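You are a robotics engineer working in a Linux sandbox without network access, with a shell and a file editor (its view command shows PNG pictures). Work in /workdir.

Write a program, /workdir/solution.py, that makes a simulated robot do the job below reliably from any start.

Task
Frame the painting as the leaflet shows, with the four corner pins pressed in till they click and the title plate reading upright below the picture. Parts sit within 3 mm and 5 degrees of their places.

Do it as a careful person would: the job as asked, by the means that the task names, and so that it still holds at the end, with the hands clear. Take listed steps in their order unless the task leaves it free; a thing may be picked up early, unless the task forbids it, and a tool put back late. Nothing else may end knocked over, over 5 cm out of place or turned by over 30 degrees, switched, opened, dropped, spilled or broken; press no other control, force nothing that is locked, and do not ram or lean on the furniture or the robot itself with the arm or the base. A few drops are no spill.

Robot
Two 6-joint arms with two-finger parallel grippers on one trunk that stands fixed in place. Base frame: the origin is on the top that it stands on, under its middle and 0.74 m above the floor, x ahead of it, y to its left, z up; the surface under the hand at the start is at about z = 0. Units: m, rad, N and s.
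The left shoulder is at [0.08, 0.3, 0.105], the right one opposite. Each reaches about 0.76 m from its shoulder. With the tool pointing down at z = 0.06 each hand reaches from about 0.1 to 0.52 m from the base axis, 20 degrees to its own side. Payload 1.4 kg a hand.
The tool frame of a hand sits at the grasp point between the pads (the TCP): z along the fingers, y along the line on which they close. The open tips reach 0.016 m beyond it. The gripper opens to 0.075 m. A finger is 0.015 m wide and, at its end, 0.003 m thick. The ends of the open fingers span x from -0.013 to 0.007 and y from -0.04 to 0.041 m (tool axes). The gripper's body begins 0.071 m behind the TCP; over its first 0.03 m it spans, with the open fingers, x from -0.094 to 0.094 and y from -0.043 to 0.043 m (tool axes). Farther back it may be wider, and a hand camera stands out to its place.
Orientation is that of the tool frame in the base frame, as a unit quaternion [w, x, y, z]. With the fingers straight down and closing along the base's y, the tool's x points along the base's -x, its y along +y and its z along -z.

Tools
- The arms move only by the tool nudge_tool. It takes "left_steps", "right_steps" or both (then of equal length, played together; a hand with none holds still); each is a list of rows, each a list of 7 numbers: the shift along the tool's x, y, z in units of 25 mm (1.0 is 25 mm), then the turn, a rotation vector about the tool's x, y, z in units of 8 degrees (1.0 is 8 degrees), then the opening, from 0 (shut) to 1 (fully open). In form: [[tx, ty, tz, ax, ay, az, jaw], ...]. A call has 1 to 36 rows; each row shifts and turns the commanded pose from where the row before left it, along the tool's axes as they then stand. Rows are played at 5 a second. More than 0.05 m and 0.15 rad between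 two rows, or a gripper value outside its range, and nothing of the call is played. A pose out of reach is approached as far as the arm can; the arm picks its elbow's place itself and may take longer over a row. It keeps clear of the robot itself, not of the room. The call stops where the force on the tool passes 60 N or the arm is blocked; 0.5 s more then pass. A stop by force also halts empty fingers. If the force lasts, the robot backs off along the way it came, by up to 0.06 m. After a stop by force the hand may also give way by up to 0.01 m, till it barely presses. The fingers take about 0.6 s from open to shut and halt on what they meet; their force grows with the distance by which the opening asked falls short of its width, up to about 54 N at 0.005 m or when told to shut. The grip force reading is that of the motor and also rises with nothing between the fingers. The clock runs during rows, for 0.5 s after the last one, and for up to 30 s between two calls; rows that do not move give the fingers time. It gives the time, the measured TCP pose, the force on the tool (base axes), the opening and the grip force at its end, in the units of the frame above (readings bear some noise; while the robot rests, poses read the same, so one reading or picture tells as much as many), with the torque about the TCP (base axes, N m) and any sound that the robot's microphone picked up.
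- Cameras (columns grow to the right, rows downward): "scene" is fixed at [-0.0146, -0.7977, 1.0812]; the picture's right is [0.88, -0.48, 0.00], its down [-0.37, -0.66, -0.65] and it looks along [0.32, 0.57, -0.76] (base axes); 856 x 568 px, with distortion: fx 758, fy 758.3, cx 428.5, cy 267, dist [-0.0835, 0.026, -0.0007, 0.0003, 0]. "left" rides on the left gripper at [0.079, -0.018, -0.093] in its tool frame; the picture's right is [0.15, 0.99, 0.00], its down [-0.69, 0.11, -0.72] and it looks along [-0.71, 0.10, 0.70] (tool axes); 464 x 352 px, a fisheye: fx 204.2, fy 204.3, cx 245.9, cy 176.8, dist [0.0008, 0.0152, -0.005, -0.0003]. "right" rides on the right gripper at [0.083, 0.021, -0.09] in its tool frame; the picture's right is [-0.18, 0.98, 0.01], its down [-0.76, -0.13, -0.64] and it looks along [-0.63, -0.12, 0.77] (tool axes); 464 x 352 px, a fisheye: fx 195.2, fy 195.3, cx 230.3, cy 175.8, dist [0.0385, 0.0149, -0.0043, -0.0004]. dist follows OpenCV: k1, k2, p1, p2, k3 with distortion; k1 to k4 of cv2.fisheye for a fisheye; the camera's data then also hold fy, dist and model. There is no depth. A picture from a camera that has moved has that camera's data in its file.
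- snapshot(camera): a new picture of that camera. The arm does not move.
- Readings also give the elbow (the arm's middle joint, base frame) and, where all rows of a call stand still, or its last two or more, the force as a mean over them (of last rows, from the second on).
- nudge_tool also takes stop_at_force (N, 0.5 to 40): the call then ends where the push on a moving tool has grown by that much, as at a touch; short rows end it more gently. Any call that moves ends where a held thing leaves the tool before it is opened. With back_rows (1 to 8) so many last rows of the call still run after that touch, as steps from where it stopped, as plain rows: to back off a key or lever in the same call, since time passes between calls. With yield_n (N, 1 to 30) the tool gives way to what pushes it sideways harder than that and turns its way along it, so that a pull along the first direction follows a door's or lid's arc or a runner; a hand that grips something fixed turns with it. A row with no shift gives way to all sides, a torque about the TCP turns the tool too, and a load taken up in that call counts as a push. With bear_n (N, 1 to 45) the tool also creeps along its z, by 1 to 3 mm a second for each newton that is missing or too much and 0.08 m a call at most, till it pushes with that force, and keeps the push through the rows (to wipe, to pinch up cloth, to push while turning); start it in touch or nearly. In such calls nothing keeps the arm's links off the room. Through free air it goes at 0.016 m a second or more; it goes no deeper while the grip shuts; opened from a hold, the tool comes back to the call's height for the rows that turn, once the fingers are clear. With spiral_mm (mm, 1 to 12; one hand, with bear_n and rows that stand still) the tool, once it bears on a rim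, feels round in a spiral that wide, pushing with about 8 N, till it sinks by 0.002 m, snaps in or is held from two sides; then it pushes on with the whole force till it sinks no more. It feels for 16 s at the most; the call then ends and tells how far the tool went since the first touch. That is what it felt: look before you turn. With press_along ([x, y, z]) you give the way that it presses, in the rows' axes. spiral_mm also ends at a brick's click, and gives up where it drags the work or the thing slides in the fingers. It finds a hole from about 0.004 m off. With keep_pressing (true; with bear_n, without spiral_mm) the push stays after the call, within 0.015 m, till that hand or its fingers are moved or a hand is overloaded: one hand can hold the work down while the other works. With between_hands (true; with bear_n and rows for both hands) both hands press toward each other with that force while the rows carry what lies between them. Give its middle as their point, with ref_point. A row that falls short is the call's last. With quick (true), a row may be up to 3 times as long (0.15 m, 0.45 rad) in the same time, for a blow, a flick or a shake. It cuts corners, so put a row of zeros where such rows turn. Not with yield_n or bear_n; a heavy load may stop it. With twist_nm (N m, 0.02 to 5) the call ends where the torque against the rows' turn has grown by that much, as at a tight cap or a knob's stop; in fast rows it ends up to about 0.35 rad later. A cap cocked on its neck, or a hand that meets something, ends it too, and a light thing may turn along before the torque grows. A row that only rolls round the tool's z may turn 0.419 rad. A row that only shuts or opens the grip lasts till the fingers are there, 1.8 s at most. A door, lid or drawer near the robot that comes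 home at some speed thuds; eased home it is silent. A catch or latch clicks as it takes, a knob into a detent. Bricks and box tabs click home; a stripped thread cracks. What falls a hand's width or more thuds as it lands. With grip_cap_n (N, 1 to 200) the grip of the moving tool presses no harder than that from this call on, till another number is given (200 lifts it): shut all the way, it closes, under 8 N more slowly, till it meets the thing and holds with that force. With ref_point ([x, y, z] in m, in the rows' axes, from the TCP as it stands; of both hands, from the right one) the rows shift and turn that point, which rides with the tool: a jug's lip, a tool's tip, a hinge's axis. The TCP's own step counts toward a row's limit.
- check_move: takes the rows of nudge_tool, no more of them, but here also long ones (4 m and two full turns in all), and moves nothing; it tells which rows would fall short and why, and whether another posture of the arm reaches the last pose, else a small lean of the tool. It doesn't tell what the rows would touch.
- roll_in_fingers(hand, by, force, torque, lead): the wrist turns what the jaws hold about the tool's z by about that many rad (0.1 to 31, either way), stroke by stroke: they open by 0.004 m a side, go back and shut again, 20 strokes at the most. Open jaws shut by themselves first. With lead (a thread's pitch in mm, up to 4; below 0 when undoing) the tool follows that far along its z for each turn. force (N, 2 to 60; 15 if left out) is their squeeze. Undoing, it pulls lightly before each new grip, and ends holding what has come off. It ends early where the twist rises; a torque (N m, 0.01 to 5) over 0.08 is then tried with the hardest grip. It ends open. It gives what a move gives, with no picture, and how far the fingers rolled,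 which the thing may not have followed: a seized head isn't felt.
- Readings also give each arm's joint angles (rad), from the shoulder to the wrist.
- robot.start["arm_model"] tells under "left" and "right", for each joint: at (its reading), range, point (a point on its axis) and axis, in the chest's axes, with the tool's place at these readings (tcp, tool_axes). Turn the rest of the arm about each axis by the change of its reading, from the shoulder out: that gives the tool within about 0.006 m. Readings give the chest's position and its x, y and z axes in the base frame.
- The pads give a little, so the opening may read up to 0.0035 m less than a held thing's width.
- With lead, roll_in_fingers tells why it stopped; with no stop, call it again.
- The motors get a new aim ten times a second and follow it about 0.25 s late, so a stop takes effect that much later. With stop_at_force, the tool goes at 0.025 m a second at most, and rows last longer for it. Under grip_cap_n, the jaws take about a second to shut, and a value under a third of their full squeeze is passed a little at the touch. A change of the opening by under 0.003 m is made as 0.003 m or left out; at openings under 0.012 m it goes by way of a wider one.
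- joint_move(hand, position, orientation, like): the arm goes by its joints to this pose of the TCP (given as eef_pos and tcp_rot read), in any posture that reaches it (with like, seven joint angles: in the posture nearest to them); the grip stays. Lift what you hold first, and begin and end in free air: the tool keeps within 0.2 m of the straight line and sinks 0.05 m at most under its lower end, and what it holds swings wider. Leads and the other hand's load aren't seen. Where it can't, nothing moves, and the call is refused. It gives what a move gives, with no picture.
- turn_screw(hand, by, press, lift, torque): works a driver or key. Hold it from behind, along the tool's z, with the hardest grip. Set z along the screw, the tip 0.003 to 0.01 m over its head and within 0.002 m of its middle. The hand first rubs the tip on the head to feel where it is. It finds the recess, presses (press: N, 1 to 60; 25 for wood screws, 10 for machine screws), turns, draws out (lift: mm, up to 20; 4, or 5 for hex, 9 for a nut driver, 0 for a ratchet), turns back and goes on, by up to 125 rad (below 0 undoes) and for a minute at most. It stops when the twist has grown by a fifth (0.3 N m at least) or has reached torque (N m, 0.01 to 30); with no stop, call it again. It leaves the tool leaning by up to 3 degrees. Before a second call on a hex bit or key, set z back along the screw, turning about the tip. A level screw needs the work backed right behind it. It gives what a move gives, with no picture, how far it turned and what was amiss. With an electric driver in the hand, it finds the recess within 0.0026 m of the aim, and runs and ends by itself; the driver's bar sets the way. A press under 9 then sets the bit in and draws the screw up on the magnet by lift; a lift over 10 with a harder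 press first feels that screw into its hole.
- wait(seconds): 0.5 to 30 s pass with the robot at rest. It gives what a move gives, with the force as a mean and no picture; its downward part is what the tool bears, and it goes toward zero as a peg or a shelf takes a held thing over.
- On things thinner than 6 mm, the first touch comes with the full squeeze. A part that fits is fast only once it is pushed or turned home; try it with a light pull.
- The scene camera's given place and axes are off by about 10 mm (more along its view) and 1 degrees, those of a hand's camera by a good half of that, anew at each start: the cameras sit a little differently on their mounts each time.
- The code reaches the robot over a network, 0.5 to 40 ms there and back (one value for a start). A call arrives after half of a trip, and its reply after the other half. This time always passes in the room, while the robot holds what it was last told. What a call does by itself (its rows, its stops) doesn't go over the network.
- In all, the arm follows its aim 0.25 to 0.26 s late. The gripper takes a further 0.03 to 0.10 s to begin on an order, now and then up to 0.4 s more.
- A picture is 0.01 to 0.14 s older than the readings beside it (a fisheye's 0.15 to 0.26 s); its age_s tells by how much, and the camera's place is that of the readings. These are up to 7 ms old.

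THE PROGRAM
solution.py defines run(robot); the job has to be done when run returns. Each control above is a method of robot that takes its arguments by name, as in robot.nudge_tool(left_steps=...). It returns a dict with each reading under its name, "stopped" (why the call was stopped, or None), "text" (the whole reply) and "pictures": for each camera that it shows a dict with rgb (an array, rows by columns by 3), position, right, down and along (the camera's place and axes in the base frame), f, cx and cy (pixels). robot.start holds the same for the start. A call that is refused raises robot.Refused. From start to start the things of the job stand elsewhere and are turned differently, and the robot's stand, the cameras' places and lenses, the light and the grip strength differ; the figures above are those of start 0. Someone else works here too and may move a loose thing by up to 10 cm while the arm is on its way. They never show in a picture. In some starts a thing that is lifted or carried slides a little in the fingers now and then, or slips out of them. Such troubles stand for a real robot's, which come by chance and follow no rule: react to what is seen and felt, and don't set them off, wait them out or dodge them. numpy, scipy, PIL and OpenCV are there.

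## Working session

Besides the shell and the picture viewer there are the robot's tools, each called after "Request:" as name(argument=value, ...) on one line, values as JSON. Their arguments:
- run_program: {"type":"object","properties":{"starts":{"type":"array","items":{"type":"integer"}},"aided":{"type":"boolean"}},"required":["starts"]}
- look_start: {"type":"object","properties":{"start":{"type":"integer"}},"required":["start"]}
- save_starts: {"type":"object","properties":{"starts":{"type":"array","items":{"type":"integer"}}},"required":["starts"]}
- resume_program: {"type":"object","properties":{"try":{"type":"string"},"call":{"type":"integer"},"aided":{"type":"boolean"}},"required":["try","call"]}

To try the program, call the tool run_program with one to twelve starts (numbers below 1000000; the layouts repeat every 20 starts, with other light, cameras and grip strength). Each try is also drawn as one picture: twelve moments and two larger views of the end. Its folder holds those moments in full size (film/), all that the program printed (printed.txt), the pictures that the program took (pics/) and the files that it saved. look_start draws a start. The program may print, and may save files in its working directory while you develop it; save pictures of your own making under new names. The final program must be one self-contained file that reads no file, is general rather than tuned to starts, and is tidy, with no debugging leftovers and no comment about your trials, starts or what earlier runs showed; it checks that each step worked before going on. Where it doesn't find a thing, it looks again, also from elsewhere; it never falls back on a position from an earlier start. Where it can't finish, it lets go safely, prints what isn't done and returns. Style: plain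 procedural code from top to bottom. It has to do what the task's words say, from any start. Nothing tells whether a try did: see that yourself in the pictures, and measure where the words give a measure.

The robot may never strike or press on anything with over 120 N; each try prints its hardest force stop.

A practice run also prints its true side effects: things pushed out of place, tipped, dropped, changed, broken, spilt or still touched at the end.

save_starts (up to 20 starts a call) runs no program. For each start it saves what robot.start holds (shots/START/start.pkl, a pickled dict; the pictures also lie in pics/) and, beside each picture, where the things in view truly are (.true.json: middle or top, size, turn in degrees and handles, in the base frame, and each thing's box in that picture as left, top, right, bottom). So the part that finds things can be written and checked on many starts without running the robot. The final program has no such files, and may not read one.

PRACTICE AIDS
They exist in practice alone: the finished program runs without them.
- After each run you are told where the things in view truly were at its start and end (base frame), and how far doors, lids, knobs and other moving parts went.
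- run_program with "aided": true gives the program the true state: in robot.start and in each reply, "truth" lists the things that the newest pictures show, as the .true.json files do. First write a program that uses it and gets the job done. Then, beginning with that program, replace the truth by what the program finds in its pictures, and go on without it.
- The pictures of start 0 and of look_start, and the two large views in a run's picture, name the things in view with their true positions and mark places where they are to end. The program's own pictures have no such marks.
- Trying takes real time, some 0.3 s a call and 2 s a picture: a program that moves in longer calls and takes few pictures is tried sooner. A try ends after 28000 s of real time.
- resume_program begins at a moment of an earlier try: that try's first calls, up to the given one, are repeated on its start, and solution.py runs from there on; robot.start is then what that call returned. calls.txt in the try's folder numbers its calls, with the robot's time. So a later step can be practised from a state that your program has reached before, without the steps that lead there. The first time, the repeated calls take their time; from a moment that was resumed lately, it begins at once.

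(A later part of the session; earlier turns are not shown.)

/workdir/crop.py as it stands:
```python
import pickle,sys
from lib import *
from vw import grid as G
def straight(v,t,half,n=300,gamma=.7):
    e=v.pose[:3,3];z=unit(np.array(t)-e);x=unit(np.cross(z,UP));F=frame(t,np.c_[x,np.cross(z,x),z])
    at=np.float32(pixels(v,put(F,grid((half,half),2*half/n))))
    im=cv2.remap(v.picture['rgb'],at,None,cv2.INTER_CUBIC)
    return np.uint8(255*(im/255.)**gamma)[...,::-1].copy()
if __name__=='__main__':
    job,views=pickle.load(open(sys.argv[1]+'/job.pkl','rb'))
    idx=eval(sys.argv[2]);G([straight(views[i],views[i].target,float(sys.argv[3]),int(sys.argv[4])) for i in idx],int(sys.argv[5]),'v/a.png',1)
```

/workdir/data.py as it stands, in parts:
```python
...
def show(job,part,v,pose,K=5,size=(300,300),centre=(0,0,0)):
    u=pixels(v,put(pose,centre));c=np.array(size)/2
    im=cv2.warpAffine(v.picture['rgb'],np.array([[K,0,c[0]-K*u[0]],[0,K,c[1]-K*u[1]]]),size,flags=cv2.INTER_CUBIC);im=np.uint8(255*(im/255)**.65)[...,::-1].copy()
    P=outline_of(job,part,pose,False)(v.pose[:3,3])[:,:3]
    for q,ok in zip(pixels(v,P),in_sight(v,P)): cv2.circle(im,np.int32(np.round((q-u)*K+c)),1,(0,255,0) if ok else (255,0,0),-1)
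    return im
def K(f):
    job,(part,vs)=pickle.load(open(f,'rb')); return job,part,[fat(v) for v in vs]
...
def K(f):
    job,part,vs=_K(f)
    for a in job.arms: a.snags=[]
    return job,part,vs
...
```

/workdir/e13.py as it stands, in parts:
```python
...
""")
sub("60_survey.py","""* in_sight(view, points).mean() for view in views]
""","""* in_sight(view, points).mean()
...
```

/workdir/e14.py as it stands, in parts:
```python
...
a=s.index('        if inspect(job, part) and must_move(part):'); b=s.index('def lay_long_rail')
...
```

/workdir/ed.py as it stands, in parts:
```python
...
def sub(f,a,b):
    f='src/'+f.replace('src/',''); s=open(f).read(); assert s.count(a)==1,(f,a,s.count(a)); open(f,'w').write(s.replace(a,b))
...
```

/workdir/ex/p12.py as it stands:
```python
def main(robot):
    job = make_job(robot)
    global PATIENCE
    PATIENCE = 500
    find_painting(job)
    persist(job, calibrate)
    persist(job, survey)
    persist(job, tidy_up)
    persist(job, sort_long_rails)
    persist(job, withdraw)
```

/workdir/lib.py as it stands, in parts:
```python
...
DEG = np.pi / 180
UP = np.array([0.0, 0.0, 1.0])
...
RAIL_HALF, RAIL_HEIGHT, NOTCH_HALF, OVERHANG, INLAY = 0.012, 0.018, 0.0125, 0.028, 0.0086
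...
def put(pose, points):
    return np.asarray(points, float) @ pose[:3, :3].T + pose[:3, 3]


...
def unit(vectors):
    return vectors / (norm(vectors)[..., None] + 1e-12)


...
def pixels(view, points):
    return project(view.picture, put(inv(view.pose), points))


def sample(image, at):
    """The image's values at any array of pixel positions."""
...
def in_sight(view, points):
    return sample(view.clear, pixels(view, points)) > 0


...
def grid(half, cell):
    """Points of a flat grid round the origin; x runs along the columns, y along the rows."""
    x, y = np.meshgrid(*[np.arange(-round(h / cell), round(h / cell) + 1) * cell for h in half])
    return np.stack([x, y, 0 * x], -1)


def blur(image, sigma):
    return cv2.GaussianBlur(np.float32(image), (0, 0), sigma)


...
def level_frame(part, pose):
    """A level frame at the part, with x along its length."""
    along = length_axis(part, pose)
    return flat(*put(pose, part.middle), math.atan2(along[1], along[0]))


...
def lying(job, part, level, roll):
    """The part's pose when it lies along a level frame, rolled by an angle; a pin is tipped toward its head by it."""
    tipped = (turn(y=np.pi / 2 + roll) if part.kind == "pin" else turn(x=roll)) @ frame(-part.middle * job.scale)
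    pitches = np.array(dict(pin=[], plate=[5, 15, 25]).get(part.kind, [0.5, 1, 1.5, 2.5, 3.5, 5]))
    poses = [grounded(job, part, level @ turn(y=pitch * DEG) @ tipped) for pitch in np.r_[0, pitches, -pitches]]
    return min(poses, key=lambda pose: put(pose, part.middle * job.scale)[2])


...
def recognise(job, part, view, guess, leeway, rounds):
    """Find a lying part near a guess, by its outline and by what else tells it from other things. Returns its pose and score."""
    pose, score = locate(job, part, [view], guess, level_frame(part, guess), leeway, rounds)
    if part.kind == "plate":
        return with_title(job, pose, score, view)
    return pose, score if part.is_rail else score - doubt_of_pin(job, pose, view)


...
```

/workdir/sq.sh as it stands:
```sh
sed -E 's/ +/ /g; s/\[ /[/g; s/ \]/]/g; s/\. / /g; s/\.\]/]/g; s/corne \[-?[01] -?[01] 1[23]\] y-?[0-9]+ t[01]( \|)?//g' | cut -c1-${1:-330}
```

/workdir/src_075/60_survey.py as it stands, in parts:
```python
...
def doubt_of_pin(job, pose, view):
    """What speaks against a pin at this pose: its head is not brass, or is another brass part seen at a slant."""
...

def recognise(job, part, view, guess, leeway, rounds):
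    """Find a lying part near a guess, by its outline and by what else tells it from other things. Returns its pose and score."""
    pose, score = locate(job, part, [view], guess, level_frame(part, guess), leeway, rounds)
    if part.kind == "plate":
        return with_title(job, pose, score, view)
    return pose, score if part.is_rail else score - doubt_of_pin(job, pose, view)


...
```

View /workdir/runs/077_start420/film.png

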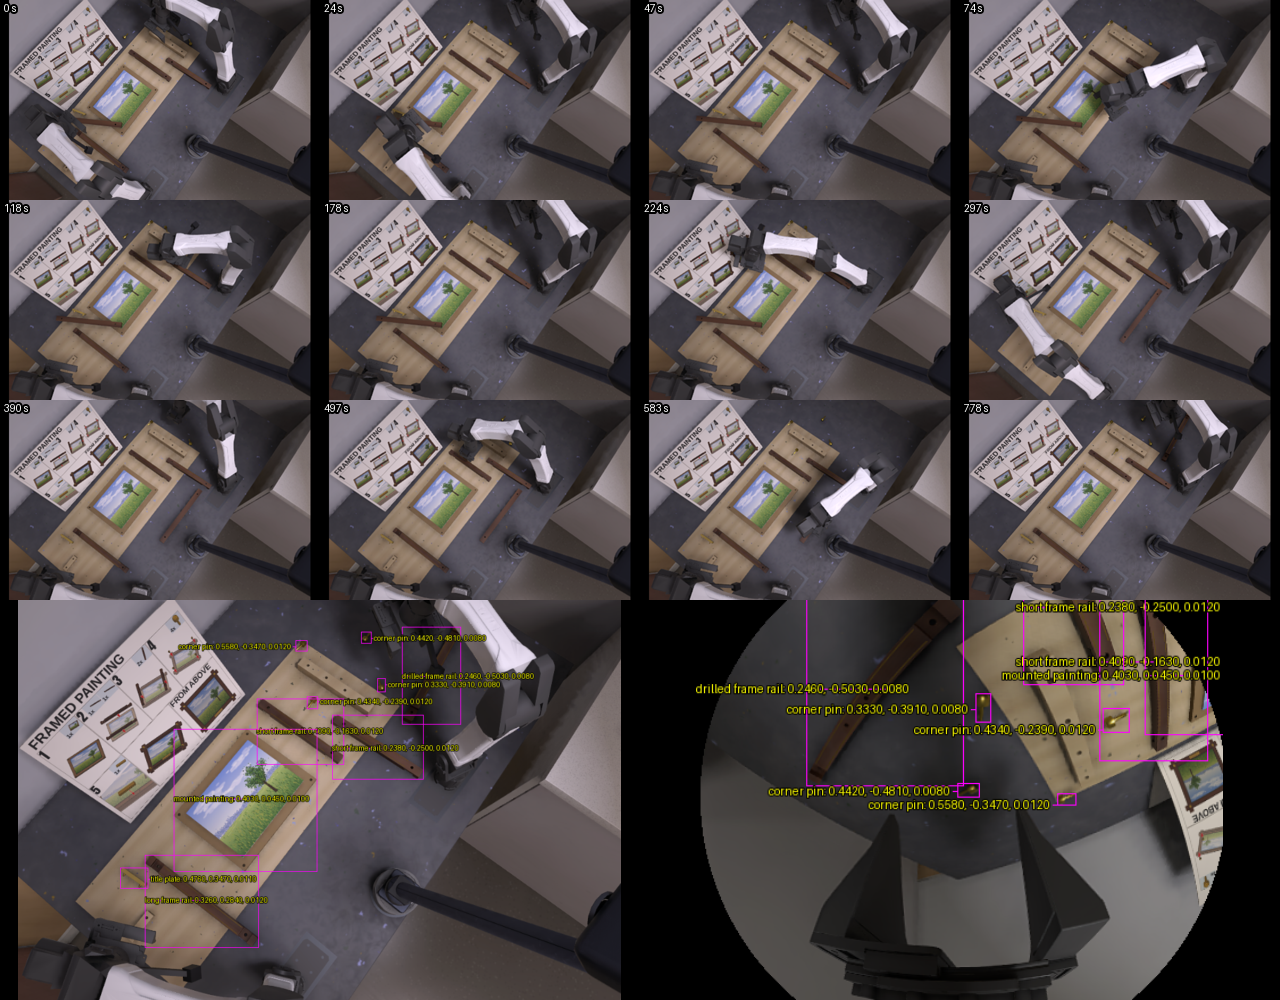

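```bash
cd /workdir && for s in 420 140; do echo "=== $s"; grep -E "rail|TROUBLE|!|down|MARK" runs/077_start$s/out.txt | grep -A2 -E "rail" | bash sq.sh 230 | head -44; done; echo == 1000; sed -n '/MARK tidy/,$p' runs/077_start1000/out.txt | bash sq.sh 200 | head -50
```

```text
=== 420
clear long rail [-0.181 0.058 0.015] [-0.04 0 -1] inf 0.9 15.7
take long rail left score 0.7 [0.07 0.98 1.12] [-0.16 -0.01 -0.32] cost 15.7 [0.35 0.22 -0.91]
 down [0.51 0.17 0.28] [0.11 -0.07 0.16] 2 0.0 opening 0.022 0.0227 [0.04 0.86 0.23] [-0.03 -0.11 0.13]
 down [0.09 0.03 0.77] [-0.24 0.25 0.17] 1 0.0 opening 0.0072 0.0076 [0.09 -0.36 0.77] [-0.24 0.25 -0.34]
--
clear long rail [0.112 -0.268 0.005] [0 -0 -1] inf 1.1 13.3
 ? oktake long rail right score 0.88 [-13.21 -0.79 -0.04] [-0.02 -0.01 0.29] cost 13.3 [0 -0 -1]
clear long rail [0.099 -0.265 0.005] [-0 0 -1] inf 1.1 13.3
 ? oktake long rail right score 0.88 [-5.53 0.26 0] [-0.03 -0 -0.27] cost 13.3 [-0 0 -1]
 down [0.3 -0.34 1.27] [-0.3 0.21 0.44] 1 0.0 opening 0.0217 0.0227 [-0.23 0.56 0.81] [-0.26 0.1 0.21]
clear long rail [0.544 -0.155 -0.001] [0 -1 0] inf 2.5 10.7
take long rail right score 0.88 [0.09 0.96 -0.02] [0 -0.01 -0.1] cost 10.7 [-0 0 -1]
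 down [0.32 -0.54 0.87] [0.01 0.21 0.32] 2 0.0 opening 0.0163 0.0171 [0.22 -0.59 0.62] [0.1 0.12 0.26]
clear long rail [0.545 -0.124 0.005] [0 0 -1] inf 1.1 13.4
take long rail right score 0.86 [-2.14 -0.61 -0.03] [0.06 -0.01 0.52] cost 13.4 [-0 0 -1]
 down [-0.45 -0.15 0.27] [-0.01 0.26 -0.06] 2 0.0 opening 0.0217 0.0227 [-0.91 -0.37 0.44] [0.1 0.3 -0.12]
clear long rail [0.528 -0.163 -0.001] [-0 1 -0] inf 2.5 10.6
take long rail right score 0.76 [0.25 -1.24 -0.01] [0.05 -0 0.51] cost 10.6 [0 -0 -1]
 down [-0.17 -0.49 1.18] [0.15 0.37 -0.39] 2 0.0 opening 0.0163 0.0171 [0.1 0.19 0.95] [0.23 0.27 -0.61]
=== MARK sort_long_rails call 294 t 769.2 real 735 cpu 190
=== MARK withdraw call 297 t 778.3 real 740 cpu 190
=== 140
clear long rail [0.064 0.108 0.017] [-0.05 -0.06 -1] inf 1.9 16.9
take long rail right score 0.77 [0.81 -0.52 -0.7] [-0.34 0.45 0.62] cost 16.9 [0.11 0.39 -0.91]
 down [1.02 0.24 0.93] [0.17 -0.12 0.08] 2 0.0 opening 0.022 0.0228 [0.5 -0.05 -0.03] [0.18 0.08 -0.05]
 ! 84 {} stopped in row 11 (right hand): the held thing left the tool; the commanded pose is now the measured one
TROUBLE the long rail slipped out of the fingers
=== MARK tidy_up call 87 t 229.4 real 231 cpu 52
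 down [0.93 -0.19 1.19] [0.48 0.33 -0.56] 1 0.0 opening 0.0651 0.0665 [2.41 -0.68 1.02] [0.6 0.76 -0.76]
--
clear long rail [0.066 0.112 0.016] [-0.04 0 -1] inf 2.0 17.1
take long rail right score 0.85 [-1.01 -0.59 -0.19] [0.19 0.02 0.39] cost 17.1 [0.11 0.4 -0.91]
 down [0.35 -0.09 0.96] [-0.09 0.07 0.26] 2 0.0 opening 0.022 0.0228 [0.62 -0.88 0.23] [-0 0.03 0.46]
clear long rail [0.543 -0.054 -0.001] [0 -1 0] inf 2.5 10.7
take long rail right score 0.63 [1.83 -1.56 0] [0.04 0.01 0.05] cost 10.7 [0 -0 -1]
 down [-0.96 -0.31 0.08] [-0.25 -0.19 0.27] 0 0.0 opening 0.0167 0.0171 [-0.51 0.43 -0.69] [-0.25 -0.19 0.27]
=== MARK sort_long_rails call 249 t 623.8 real 603 cpu 139
=== MARK withdraw call 252 t 632.7 real 608 cpu 139
== 1000
=== MARK tidy_up call 163 t 353.0 real 321 cpu 55
 not at its place long rail 0.42
 not at its place long rail 0.42
 not at its place long rail 0.41
clear long rail [-0.057 0.133 0.01] [0.01 0 -1] inf 2.6 16.7
 ? oktake long rail left score 0.83 [6.77 -1.43 -11] [-2.69 1.18 0.16] cost 16.7 [0.11 -0.45 -0.89]
 not at its place long rail 0.41
 not at its place long rail 0.33
 not at its place long rail 0.4
 not at its place long rail 0.52
 not at its place long rail 0.49
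clear long rail [-0.059 0.135 0.013] [0.03 -0 -1] inf 2.2 16.4
 ? oktake long rail left score 0.81 [9.99 -3.76 -8.3] [-0.02 2.99 -0.03] cost 16.4 [0.12 -0.46 -0.88]
 not at its place long rail 0.38
 not at its place long rail 0.23
clear long rail [-0.051 0.127 0.006] [-0.06 -1 -0.03] inf 3.6 14.6
 ? oktake long rail left score 0.53 [-2.11 -6.49 9.31] [0.62 -1.17 1.15] cost 14.6 [0.11 -0.39 -0.92]
TROUBLE the long rail does not lie the right way up
=== MARK sort_long_rails call 362 t 1011.0 real 872 cpu 221
Traceback (most recent call last):
 File "solution.py", line 2767, in run
 main(Counting(robot, globals().get("CALL", 0)))
 ~~~~^^^^^^^^^^^^^^^^^^^^^^^^^^^^^^^^^^^^^^^^^^^
 File "solution.py", line 2815, in main
 persist(job, sort_long_rails)
 ~~~~~~~^^^^^^^^^^^^^^^^^^^^^^
 File "solution.py", line 2623, in persist
 return step(job, *arguments)
 File "solution.py", line 2238, in sort_long_rails
 view = turn_up(job, part)
 File "solution.py", line 2231, in turn_up
 raise Trouble(f"the {part.name} does not lie the right way up")
<run_path>.Trouble: the long rail does not lie the right way up
```

View /workdir/runs/077_start1000/film.png

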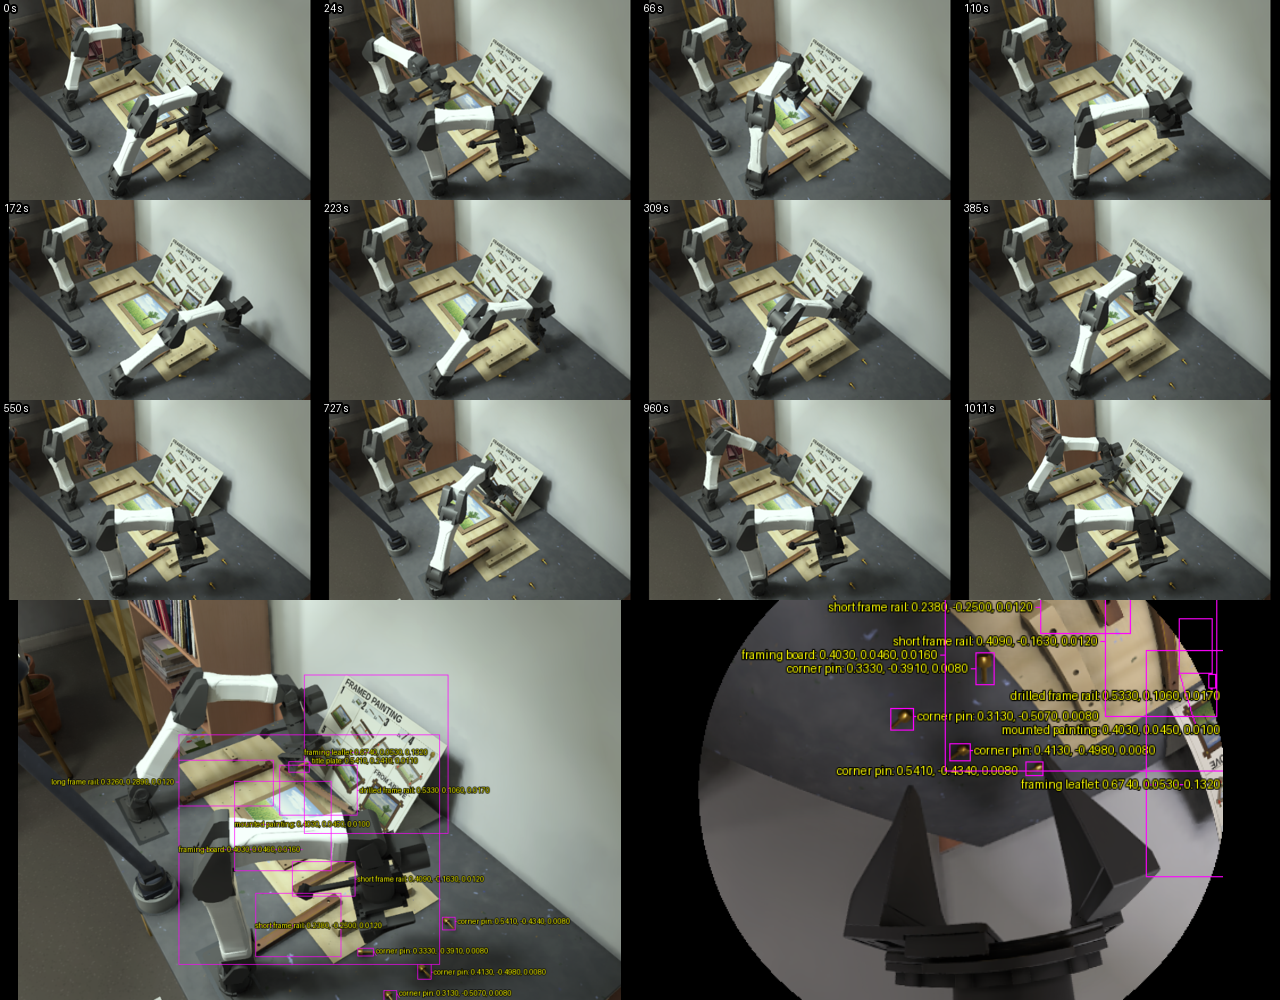

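```bash
cd /workdir && cat data.py | head -30; cat src/58_parts.py; ls runs/077_start1000/k*.pkl | wc -l
```

```text
import glob
from crop import *
np.set_printoptions(precision=3,suppress=True,linewidth=200)
def fat(v):
    v.rgb=np.float32(v.picture['rgb']/getattr(v.arm,'cast',1));v.log=np.log(v.rgb+10);return v
def get(n):
    f=sorted(glob.glob(f'/workdir/runs/01[5-8]_start{n}/job.pkl'))[-1]
    job,(cv,sv,t0,t1)=pickle.load(open(f,'rb'))
    for a in job.arms: a.cast=np.ones(3)
    job.site=job.board=job.painting
    balance_colours(job,[fat(v) for v in cv])
    return job,[fat(v) for v in sv],t0,t1
def show(job,part,v,pose,K=5,size=(300,300),centre=(0,0,0)):
    u=pixels(v,put(pose,centre));c=np.array(size)/2
    im=cv2.warpAffine(v.picture['rgb'],np.array([[K,0,c[0]-K*u[0]],[0,K,c[1]-K*u[1]]]),size,flags=cv2.INTER_CUBIC);im=np.uint8(255*(im/255)**.65)[...,::-1].copy()
    P=outline_of(job,part,pose,False)(v.pose[:3,3])[:,:3]
    for q,ok in zip(pixels(v,P),in_sight(v,P)): cv2.circle(im,np.int32(np.round((q-u)*K+c)),1,(0,255,0) if ok else (255,0,0),-1)
    return im
def K(f):
    job,(part,vs)=pickle.load(open(f,'rb')); return job,part,[fat(v) for v in vs]
def plan_crop(v,pose,half,n=160,gamma=.7):
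    at=np.float32(pixels(v,put(pose,grid((half,half),2*half/n)[::-1])))
    return np.uint8(255*(cv2.remap(v.picture['rgb'],at,None,cv2.INTER_CUBIC)/255.)**gamma)[...,::-1].copy()
def mm(off):
    return f"{np.round(off[:3, 3] * 1000, 2)} {np.round(rotvec(off) / DEG, 2)}"
def fresh(part):
    q=make_part(part.name,part.kind); part.solids,part.points,part.boxes=q.solids,q.points,q.boxes
def show2(job,part,v,poses,marks,centre,K=5,size=(330,400)):
    u=pixels(v,centre);c=np.array(size)/2
    im=cv2.warpAffine(v.picture['rgb'],np.array([[K,0,c[0]-K*u[0]],[0,K,c[1]-K*u[1]]]),size,flags=cv2.INTER_CUBIC);im=np.uint8(255*(im/255)**.65)[...,::-1].copy()


# ---------------------------------------------------------------- the parts
# A rail's frame lies in the middle of its underside, a pin's under its head, the plate's under its block; z is up
# once the part is in place, and x runs along rails and plate.

def make_part(name, kind):
    part = SimpleNamespace(name=name, kind=kind, pose=None, last=None, grip=None, seat=None, done=False,
                           tries=0, missed=[], creep=np.zeros(3), time=0.0, restless=False)
    if kind == "pin":
        boxes = [((-0.0085, -0.0085, 0), (0.0085, 0.0085, HEAD[-1][1])), ((-0.003, -0.003, SHAFT[-1][1]), (0.003, 0.003, 0))]
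        part.solids = [turned(HEAD), turned(SHAFT)]
    elif kind == "plate":
        boxes = [(PLATE * [-1, -1, 0], PLATE), ((-PEG_PLACE - 0.002, -0.002, PEG[-1][1]), (PEG_PLACE + 0.002, 0.002, -0.005))]
        part.solids = [np.array(list(product(*zip(*boxes[0]))))] + [turned(PEG) + (x, 0, 0) for x in (-PEG_PLACE, PEG_PLACE)]
    else:
        part.span = CORNER[int(kind == "short")]
        end, lap = part.span + OVERHANG, RAIL_HEIGHT / 2 * (kind == "short")
        stretches = [(-end, -part.span - NOTCH_HALF), (NOTCH_HALF - part.span, part.span - NOTCH_HALF), (part.span + NOTCH_HALF, end)]
        boxes = [((a, -RAIL_HALF, 0), (b, RAIL_HALF, RAIL_HEIGHT)) for a, b in stretches]
        boxes.append(((-end, -RAIL_HALF, lap), (end, RAIL_HALF, lap + RAIL_HEIGHT / 2)))
    part.boxes, part.is_rail = np.array(boxes), kind not in ("pin", "plate")
    part.points = rail_edges(kind)[:, :3] if part.is_rail else np.vstack(part.solids)
    part.middle = (part.points.min(0) + part.points.max(0)) / 2 if kind != "pin" else UP * 0.004
    return part


def turned(profile):
    """Points of a round body given by radii and heights."""
    return np.vstack([rim(UP * height, radius, count=24)[:, :3] for radius, height in profile])


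@lru_cache
def rail_edges(kind):
    """A rail's edges as an outline, with the normals of the two faces that meet at each point."""
    span, side = CORNER[int(kind == "short")], np.array([0, RAIL_HALF, 0])
    half = [(span + OVERHANG, 0), (span + OVERHANG, 1), (span + NOTCH_HALF, 1), (span + NOTCH_HALF, 0.5),
            (span - NOTCH_HALF, 0.5), (span - NOTCH_HALF, 1)]
    corners = half + [(-x, z) for x, z in half[::-1]]
    if kind == "short":
        corners = [(x, 1 - z) for x, z in corners[::-1]]
    corners = np.array([(x, 0, z * RAIL_HEIGHT) for x, z in corners])
    normals = unit(np.cross(corners - np.roll(corners, -1, 0), side))
    pieces = []
    for a, b, normal, last in zip(corners, np.roll(corners, -1, 0), normals, np.roll(normals, 1, 0)):
        pieces += [(edge(a + k * side, b + k * side, UP, ANY_STEP, 0.008), normal, unit(k * side)) for k in (-1, 1)]
        pieces.append((edge(a - side, a + side, UP, ANY_STEP, 0.004), last, normal))
    for k in (-1, 1):
        inlay = edge((0.022 - span, k * INLAY, RAIL_HEIGHT), (span - 0.022, k * INLAY, RAIL_HEIGHT), unit(side), GOLD_LINE, 0.007)
        pieces += [(inlay, UP, UP), (rim((k * span, 0, RAIL_HEIGHT / (1 + (kind != "short"))), HOLE_RADIUS), UP, UP)]
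    return np.vstack([np.c_[rows, np.tile(np.r_[a, b], (len(rows), 1))] for rows, a, b in pieces])


def hidden(eye, points, boxes):
    """Which points have one of the boxes between them and the eye."""
    way = eye - points + 1e-9
    a, b = (boxes[:, None, 0] + 3e-4 - points) / way, (boxes[:, None, 1] - 3e-4 - points) / way
    return (np.maximum(a, b).min(-1).clip(max=1) > np.minimum(a, b).max(-1).clip(min=0)).any(0)


def hidden_by(obstacles, eye, points):
    return np.any([hidden(put(into, eye), put(into, points), np.array([[-half, half]])) for into, half in obstacles], axis=0)


def rail_outline(part, eye, by_colour):
    rows = rail_edges(part.kind).copy()
    first, second = (((eye - rows[:, :3]) * rows[:, k:k + 3]).sum(1) > 0 for k in (10, 13))
    rows[first & ~second, 6:9] = -rows[first & ~second, 13:16]
    rows[second & ~first, 6:9] = -rows[second & ~first, 10:13]
    crease = first & second & (rows[:, 9] == ANY_STEP)
    rows[crease, 6:9] = rows[crease, 10:13] - rows[crease, 13:16]
    if by_colour:
        rows[first != second, 9] = WARMER
    return rows[(first | second) & ~hidden(eye, rows[:, :3], part.boxes), :10]


def silhouette(solids, eye, kind):
    """The outer edge of a group of convex bodies."""
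    ahead = unit(-eye)
    right = unit(np.cross(ahead, [0.31, 0.53, 0.79]))
    axes = np.c_[right, np.cross(ahead, right)]

    def flatten(points):
        return np.float32((points - eye) @ axes / ((points - eye) @ ahead)[:, None] * norm(eye) * 1000)

    hulls = [solid[cv2.convexHull(flatten(solid), returnPoints=False).ravel()] for solid in solids]
    rows = []
    for hull in hulls:
        steps = np.roll(hull, -1, 0) - hull
        starts = np.r_[0, np.cumsum(norm(steps @ axes))]
        marks = np.arange(0.0007, starts[-1], 0.0015)
        which = np.searchsorted(starts, marks) - 1
        points = hull[which] + steps[which] * ((marks - starts[which]) / np.diff(starts)[which])[:, None]
        outer = [all(cv2.pointPolygonTest(flatten(o), point.tolist(), True) < -0.7 for o in hulls if o is not hull)
                 for point in flatten(points)]
        rows.append(np.c_[points, unit(steps[which]), unit(np.cross(steps[which], ahead)), np.full(len(points), kind)][outer])
    return np.vstack(rows)


def outline_of(job, part, local, by_colour, pose=None):
    """A part's outline for any eye, in a frame where the part has the local pose, less what rails and holder hide at a pose."""
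    rails = [rail for rail in job.parts if rail.is_rail and rail is not part and rail.pose is not None and pose is not None]

    def outline_for(eye):
        eye = put(inv(local), eye) / job.scale
        if part.is_rail:
            rows = rail_outline(part, eye, by_colour)
        else:
            rows = silhouette(part.solids, eye, LESS_GOLD if by_colour else ANY_STEP)
        for rail in rails:
            there = put(inv(rail.pose) @ pose, np.vstack([eye, rows[:, :3]]) * job.scale) / job.scale
            rows = rows[~hidden(there[0], there[1:], rail.boxes)]
        if pose is not None and not part.is_rail:
            rows = rows[~hidden_by(fixtures(job)[-1:], put(pose, eye * job.scale), put(pose, rows[:, :3] * job.scale))]
        return np.c_[put(local, rows[:, :3] * job.scale), rows[:, 3:6] @ local[:3, :3].T, rows[:, 6:9] @ local[:3, :3].T, rows[:, 9]]
    return outline_for


def length_axis(part, pose):
    return pose[:3, 2 if part.kind == "pin" else 0]


def level_frame(part, pose):
    """A level frame at the part, with x along its length."""
    along = length_axis(part, pose)
    return flat(*put(pose, part.middle), math.atan2(along[1], along[0]))


def best_fit(fits):
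    """The pose and score with the highest score."""
    return max(fits, key=lambda found: found[1])


def locate(job, part, views, guess, pivot, leeway, rounds=5):
    """Find a part near a guess. leeway gives the doubt along and about the pivot's axes, in mm and degrees.

    A rail's pivot has its x along the rail. Returns the pose and a score from 0 (nothing like it) to 1.
    """
    leeway = np.multiply(leeway, [0.001] * 3 + [DEG] * 3)
    local = inv(pivot) @ guess
    rough, exact = (outline_of(job, part, local, by_colour, guess) for by_colour in (True, False))
    start, _ = search(job.dice, views, pivot, rough, leeway, rounds)
    along = shift_by_holes(job, part, views, start @ local) if part.is_rail else None
    if along is not None:
        start, leeway[0] = frame(along) @ start, 0.0003
        pivot = pivot @ frame(((inv(pivot) @ start)[0, 3], 0, 0))
        start, _ = search(job.dice, views, start, rough, leeway / 2, 2)
    leeway = leeway if part.is_rail else leeway / 4
    start, _ = fit(views, start, rough, leeway, (2,), pivot)
    leeway[0] = max(leeway[0], 2 * leeway[2] * part.is_rail)
    start, _ = fit(views, start, exact, leeway, (1.5, 1.5), pivot)
    return start @ local, search(job.dice, views, start, rough, leeway * 1e-3, 1)[1]
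43
```

```bash
cd /workdir && cat > t104.py <<'EOF'
from data import *
import sys
run=sys.argv[1]; ims=[]
for f in sorted(glob.glob(f'runs/{run}/k*_again.pkl')):
    job,part,vs=K(f)
    if not part.is_rail: continue
    v=vs[0]; lv=level_frame(part,part.pose); out=[]
    for roll in (0,40,-40,90,-90,140,-140,180):
        g=lying(job,part,lv,roll*DEG); p,s=recognise(job,part,v,g,(6,4,4,10,2,2) if len(sys.argv)>2 else (6,4,2,1,1,2),6)
        out.append((round(s,2),roll,round(math.atan2(p[2,1],p[2,2])/DEG),p))
    b=max(out,key=lambda o:o[0])
    print(f[-14:-10],' '.join(f"{r}>{q}:{s}" for s,r,q,_ in out),put(b[3],part.middle))
    ims.append(show(job,part,v,b[3],2,(640,300)))
ims=ims[:8]+[ims[0]*0]*(len(ims[:8])%2)
cv2.imwrite('v/a.png',np.vstack([np.hstack(ims[i:i+2]) for i in range(0,len(ims),2)]))
EOF
python3 t104.py 077_start1000 x | head -14; python3 t104.py 077_start420
```

```text
k021 0>2:0.85 40>2:0.85 -40>2:0.85 90>89:0.56 -90>-99:0.68 140>150:0.57 -140>-169:0.87 180>-178:0.86 [0.325 0.292 0.015]
k022 0>-5:0.35 40>40:0.48 -40>-40:0.65 90>74:0.35 -90>-61:0.71 140>121:0.58 -140>-128:0.55 180>-150:0.67 [0.534 0.102 0.017]
k023 0>-17:0.52 40>52:0.54 -40>-41:0.79 90>96:0.55 -90>-80:0.52 140>135:0.74 -140>-129:0.8 180>-174:0.73 [0.533 0.106 0.012]
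k024 0>16:0.41 40>40:0.46 -40>-40:0.65 90>104:0.4 -90>-61:0.7 140>139:0.66 -140>-145:0.75 180>-153:0.75 [0.534 0.115 0.015]
k025 0>19:0.51 40>41:0.48 -40>-41:0.72 90>86:0.43 -90>-94:0.68 140>138:0.73 -140>-152:0.79 180>-161:0.75 [0.533 0.102 0.022]
k026 0>26:0.37 40>60:0.4 -40>-40:0.61 90>77:0.36 -90>-58:0.71 140>139:0.66 -140>-125:0.53 180>176:0.4 [0.536 0.102 0.013]
k027 0>-10:0.48 40>51:0.54 -40>-41:0.78 90>98:0.53 -90>-85:0.67 140>138:0.72 -140>-126:0.79 180>-169:0.71 [0.536 0.108 0.015]
k028 0>-4:0.48 40>42:0.55 -40>-40:0.74 90>91:0.45 -90>-89:0.63 140>139:0.72 -140>-150:0.78 180>-160:0.77 [0.533 0.102 0.022]
k029 0>4:0.59 40>44:0.56 -40>-40:0.76 90>94:0.76 -90>-96:0.56 140>138:0.8 -140>-160:0.79 180>-176:0.84 [0.531 0.108 0.026]
k030 0>25:0.42 40>40:0.43 -40>-40:0.6 90>122:0.59 -90>-60:0.67 140>140:0.67 -140>-142:0.68 180>-150:0.69 [0.533 0.108 0.018]
k031 0>-32:0.23 40>37:0.26 -40>-47:0.25 90>109:0.41 -90>-69:0.28 140>140:0.33 -140>-138:0.39 180>168:0.28 [0.498 0.098 0.025]
k032 0>33:0.4 40>49:0.4 -40>-40:0.6 90>90:0.28 -90>-102:0.52 140>126:0.71 -140>-117:0.52 180>154:0.46 [0.532 0.107 0.015]
k033 0>19:0.49 40>40:0.45 -40>-41:0.72 90>88:0.42 -90>-95:0.68 140>138:0.74 -140>-152:0.78 180>-160:0.79 [0.533 0.101 0.024]
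k034 0>-9:0.54 40>44:0.57 -40>-40:0.78 90>63:0.46 -90>-117:0.78 140>139:0.75 -140>-151:0.71 180>178:0.63 [0.533 0.106 0.018]
k008 0>-4:0.38 40>41:0.33 -40>-39:0.39 90>92:0.51 -90>-88:0.32 140>142:0.58 -140>-142:0.55 180>175:0.75 [0.452 0.223 0.019]
k009 0>-4:0.41 40>38:0.39 -40>-40:0.32 90>90:0.4 -90>-87:0.54 140>141:0.53 -140>-142:0.54 180>-178:0.71 [0.458 0.231 0.015]
k029 0>1:0.85 40>40:0.42 -40>-33:0.47 90>89:0.58 -90>-92:0.63 140>147:0.49 -140>-142:0.52 180>-178:0.92 [0.325 0.285 0.015]
k030 0>1:0.13 40>40:0.35 -40>-40:0.2 90>89:0.17 -90>-89:0.15 140>139:0.52 -140>-141:0.52 180>178:0.86 [ 0.138 -0.068  0.012]
k031 0>-2:0.51 40>39:0.48 -40>-41:0.39 90>93:0.49 -90>-88:0.59 140>139:0.62 -140>-139:0.59 180>-180:0.88 [ 0.139 -0.064  0.013]
k032 0>-1:0.44 40>40:0.42 -40>-40:0.39 90>92:0.46 -90>-89:0.36 140>141:0.55 -140>-140:0.63 180>180:0.92 [ 0.141 -0.065  0.012]
k033 0>-1:0.48 40>41:0.36 -40>-43:0.43 90>94:0.5 -90>-90:0.56 140>139:0.6 -140>-140:0.59 180>-179:0.88 [ 0.14  -0.062  0.013]
k035 0>-3:0.56 40>39:0.41 -40>-41:0.42 90>93:0.69 -90>-87:0.81 140>147:0.62 -140>-136:0.53 180>-179:0.72 [ 0.258 -0.512  0.016]
k036 0>2:0.51 40>40:0.44 -40>-42:0.4 90>93:0.76 -90>-87:0.88 140>147:0.66 -140>-139:0.58 180>-176:0.68 [ 0.259 -0.51   0.016]
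k038 0>-2:0.5 40>39:0.41 -40>-40:0.3 90>95:0.45 -90>-91:0.52 140>138:0.45 -140>-141:0.53 180>178:0.87 [ 0.297 -0.506  0.011]
k039 0>0:0.48 40>40:0.33 -40>-40:0.33 90>92:0.47 -90>-89:0.55 140>139:0.5 -140>-140:0.41 180>-179:0.86 [ 0.293 -0.505  0.015]
k041 0>0:0.47 40>39:0.27 -40>-35:0.43 90>90:0.89 -90>-92:0.71 140>138:0.57 -140>-140:0.4 180>-179:0.71 [ 0.265 -0.488  0.014]
k042 0>0:0.52 40>38:0.46 -40>-39:0.37 90>93:0.75 -90>-88:0.88 140>144:0.64 -140>-139:0.6 180>-177:0.68 [ 0.263 -0.489  0.017]
k044 0>0:0.92 40>40:0.34 -40>-36:0.55 90>90:0.5 -90>-92:0.59 140>143:0.67 -140>-142:0.57 180>-179:0.93 [ 0.244 -0.504  0.011]
```

View /workdir/v/a.png

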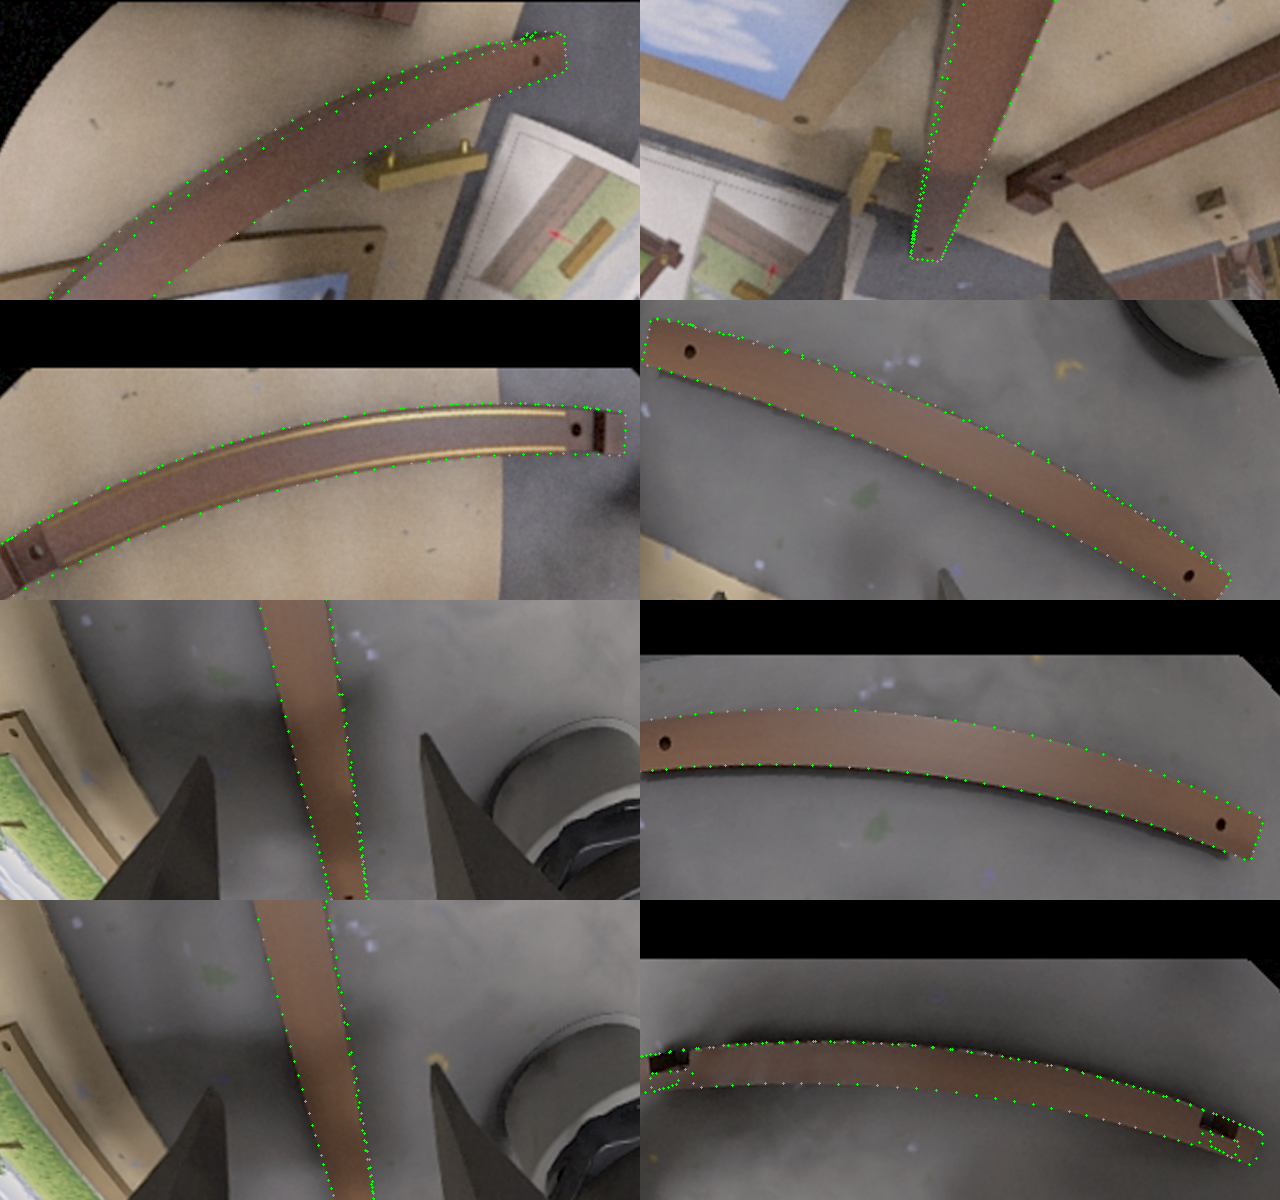

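```bash
cd /workdir && cat > e15.py <<'EOF'
from ed import *
sub('60_survey.py','''def recognise(job''','''def doubt_of_rail(job, part, pose, view):
    """What speaks against a rail lying upset at this pose: a notch shows where its faces should run on unbroken."""
    back, breaks = (1 if part.kind == "short" else -1) * RAIL_HEIGHT / 2, []
    for end, side, (y, z, normal) in product((-1, 1), (-1, 1), ((0.007, back, UP * back), (RAIL_HALF, back / 2, (0, 1, 0)))):
        points = put(pose, (part.middle + grid((0.018, 0), 0.002)[0] + (end * part.span, side * y, z)) * job.scale)
        facing = unit(view.pose[:3, 3] - points[0]) @ pose[:3, :3] @ unit(np.multiply(normal, (1, side, 1)))
        if facing > 0.25 and in_sight(view, points).all():
            breaks.append(np.ptp(sample(blur(view.log[..., 1], 0.7), pixels(view, points))))
    return np.clip(0.5 * (np.mean(breaks or [0]) - 0.15), 0, 0.25) * (pose[2, 2] < 0.7)


def recognise(job''')
sub('60_survey.py','''    return pose, score if part.is_rail else score - doubt_of_pin(job, pose, view)''','''    return pose, score - (doubt_of_rail(job, part, pose, view) if part.is_rail else doubt_of_pin(job, pose, view))''')
EOF
python3 e15.py; ./build.sh ex/common.py ex/p12.py; python3 t104.py 077_start1000 x | head -14; python3 t104.py 077_start420;python3 t104.py 077_start140; python3 t104.py 077_start160
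```

```text
k021 0>2:0.85 40>2:0.85 -40>2:0.85 90>89:0.31 -90>-99:0.43 140>150:0.32 -140>-169:0.62 180>-178:0.61 [0.325 0.291 0.015]
k022 0>-5:0.35 40>40:0.48 -40>-40:0.65 90>74:0.1 -90>-61:0.71 140>121:0.33 -140>-128:0.3 180>-150:0.42 [0.534 0.102 0.017]
k023 0>-17:0.52 40>52:0.29 -40>-41:0.79 90>96:0.3 -90>-80:0.52 140>135:0.49 -140>-129:0.55 180>-174:0.48 [0.533 0.105 0.018]
k024 0>16:0.41 40>40:0.46 -40>-40:0.65 90>104:0.15 -90>-61:0.69 140>139:0.41 -140>-145:0.5 180>-153:0.5 [0.534 0.1   0.016]
k025 0>19:0.51 40>41:0.48 -40>-41:0.72 90>86:0.18 -90>-94:0.52 140>138:0.48 -140>-152:0.54 180>-161:0.5 [0.534 0.108 0.017]
k026 0>26:0.37 40>60:0.15 -40>-40:0.61 90>77:0.11 -90>-58:0.71 140>139:0.41 -140>-125:0.28 180>176:0.22 [0.536 0.102 0.013]
k027 0>-10:0.48 40>51:0.29 -40>-41:0.78 90>98:0.28 -90>-85:0.67 140>138:0.47 -140>-126:0.54 180>-169:0.53 [0.535 0.109 0.019]
k028 0>-4:0.48 40>42:0.55 -40>-40:0.74 90>91:0.2 -90>-89:0.51 140>139:0.47 -140>-150:0.53 180>-160:0.52 [0.534 0.106 0.018]
k029 0>4:0.59 40>44:0.56 -40>-40:0.76 90>94:0.51 -90>-96:0.56 140>138:0.55 -140>-160:0.54 180>-176:0.64 [0.535 0.106 0.018]
k030 0>25:0.42 40>40:0.43 -40>-40:0.6 90>122:0.34 -90>-60:0.67 140>140:0.42 -140>-142:0.43 180>-150:0.44 [0.529 0.106 0.022]
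k031 0>-32:0.23 40>37:0.26 -40>-47:0.25 90>109:0.19 -90>-69:0.15 140>140:0.1 -140>-138:0.14 180>168:0.04 [0.499 0.104 0.024]
k032 0>33:0.4 40>49:0.4 -40>-40:0.6 90>90:0.03 -90>-102:0.27 140>126:0.46 -140>-117:0.27 180>154:0.21 [0.534 0.107 0.018]
k033 0>19:0.49 40>40:0.45 -40>-41:0.72 90>88:0.17 -90>-95:0.53 140>138:0.49 -140>-152:0.53 180>-160:0.57 [0.535 0.108 0.018]
k034 0>-9:0.54 40>44:0.57 -40>-40:0.78 90>63:0.21 -90>-117:0.53 140>139:0.5 -140>-151:0.46 180>178:0.38 [0.533 0.106 0.018]
k008 0>-4:0.38 40>41:0.33 -40>-39:0.39 90>92:0.26 -90>-88:0.3 140>142:0.45 -140>-142:0.44 180>175:0.75 [0.452 0.223 0.019]
k009 0>-4:0.41 40>38:0.39 -40>-40:0.32 90>90:0.37 -90>-87:0.54 140>141:0.51 -140>-142:0.45 180>-178:0.71 [0.458 0.231 0.015]
k029 0>1:0.85 40>40:0.42 -40>-33:0.47 90>89:0.33 -90>-92:0.38 140>147:0.24 -140>-142:0.27 180>-178:0.67 [0.325 0.285 0.016]
k030 0>1:0.13 40>40:0.35 -40>-40:0.2 90>89:0.17 -90>-89:0.11 140>139:0.4 -140>-141:0.41 180>178:0.86 [ 0.138 -0.068  0.012]
k031 0>-2:0.51 40>39:0.48 -40>-41:0.39 90>93:0.41 -90>-88:0.59 140>139:0.53 -140>-139:0.4 180>-180:0.88 [ 0.139 -0.064  0.013]
k032 0>-1:0.44 40>40:0.42 -40>-40:0.39 90>92:0.46 -90>-89:0.11 140>141:0.31 -140>-140:0.48 180>180:0.92 [ 0.141 -0.065  0.012]
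k033 0>-1:0.48 40>41:0.36 -40>-43:0.43 90>94:0.43 -90>-90:0.56 140>139:0.44 -140>-140:0.38 180>-179:0.88 [ 0.14  -0.062  0.013]
k035 0>-3:0.56 40>39:0.41 -40>-41:0.42 90>93:0.66 -90>-87:0.56 140>147:0.37 -140>-136:0.28 180>-179:0.5 [ 0.257 -0.509  0.014]
k036 0>2:0.51 40>40:0.44 -40>-42:0.4 90>93:0.76 -90>-87:0.63 140>147:0.41 -140>-139:0.38 180>-176:0.48 [ 0.258 -0.508  0.015]
k038 0>-2:0.5 40>39:0.41 -40>-40:0.3 90>95:0.2 -90>-91:0.52 140>138:0.33 -140>-141:0.35 180>178:0.87 [ 0.297 -0.506  0.011]
k039 0>0:0.48 40>40:0.33 -40>-40:0.33 90>92:0.27 -90>-89:0.55 140>139:0.43 -140>-140:0.25 180>-179:0.86 [ 0.293 -0.505  0.015]
k041 0>0:0.47 40>39:0.27 -40>-35:0.43 90>90:0.82 -90>-92:0.46 140>138:0.32 -140>-140:0.15 180>-179:0.54 [ 0.265 -0.488  0.014]
k042 0>0:0.52 40>38:0.46 -40>-39:0.37 90>93:0.75 -90>-88:0.63 140>144:0.39 -140>-139:0.38 180>-177:0.65 [ 0.265 -0.493  0.013]
k044 0>0:0.92 40>40:0.34 -40>-36:0.55 90>90:0.25 -90>-92:0.34 140>143:0.42 -140>-142:0.32 180>-179:0.68 [ 0.244 -0.503  0.012]
k005 0>2:0.41 40>40:0.36 -40>-39:0.4 90>94:0.31 -90>-90:0.17 140>141:0.36 -140>-143:0.38 180>-177:0.79 [ 0.513 -0.016  0.022]
k006 0>-5:0.53 40>41:0.38 -40>-39:0.4 90>89:0.53 -90>-94:0.28 140>140:0.61 -140>-140:0.49 180>-180:0.77 [ 0.514 -0.016  0.021]
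k026 0>-3:0.82 40>38:0.45 -40>-34:0.47 90>92:0.39 -90>-91:0.2 140>142:0.25 -140>-141:0.28 180>177:0.54 [0.324 0.29  0.015]
k027 0>-1:0.41 40>41:0.38 -40>-33:0.46 90>93:0.45 -90>-86:0.12 140>147:0.64 -140>-147:0.48 180>180:0.81 [ 0.519 -0.02   0.02 ]
k028 0>0:0.4 40>40:0.33 -40>-33:0.43 90>95:0.36 -90>-85:0.13 140>147:0.6 -140>-146:0.41 180>-180:0.78 [ 0.52  -0.021  0.02 ]
k029 0>-5:0.53 40>40:0.36 -40>-38:0.41 90>85:0.49 -90>-94:0.21 140>141:0.7 -140>-140:0.35 180>175:0.85 [ 0.521 -0.02   0.02 ]
k031 0>0:0.46 40>38:0.42 -40>-40:0.33 90>93:0.53 -90>-90:0.87 140>139:0.14 -140>-137:0.26 180>-180:0.63 [ 0.369 -0.494  0.013]
k032 0>-3:0.5 40>43:0.36 -40>-40:0.41 90>87:0.59 -90>-94:0.63 140>138:0.41 -140>-140:0.22 180>180:0.37 [ 0.368 -0.496  0.013]
k034 0>-2:0.89 40>42:0.45 -40>-34:0.47 90>90:0.44 -90>-85:0.35 140>145:0.54 -140>-139:0.31 180>-180:0.6 [ 0.266 -0.457  0.01 ]
k005 0>1:0.78 40>33:0.55 -40>-44:0.47 90>90:0.32 -90>-88:0.32 140>137:0.31 -140>-145:0.47 180>178:0.48 [0.322 0.249 0.015]
k006 0>1:0.8 40>41:0.39 -40>-36:0.43 90>91:0.23 -90>-89:0.17 140>144:0.2 -140>-140:0.21 180>-179:0.56 [0.323 0.249 0.016]
k022 0>0:0.86 40>33:0.54 -40>-42:0.56 90>87:0.32 -90>-96:0.43 140>137:0.36 -140>-141:0.49 180>-180:0.63 [0.19  0.139 0.011]
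k023 0>-1:0.19 40>37:0.2 -40>-41:0.28 90>90:0.11 -90>-90:0.08 140>143:0.28 -140>-139:0.09 180>-180:0.07 [0.425 0.276 0.022]
```

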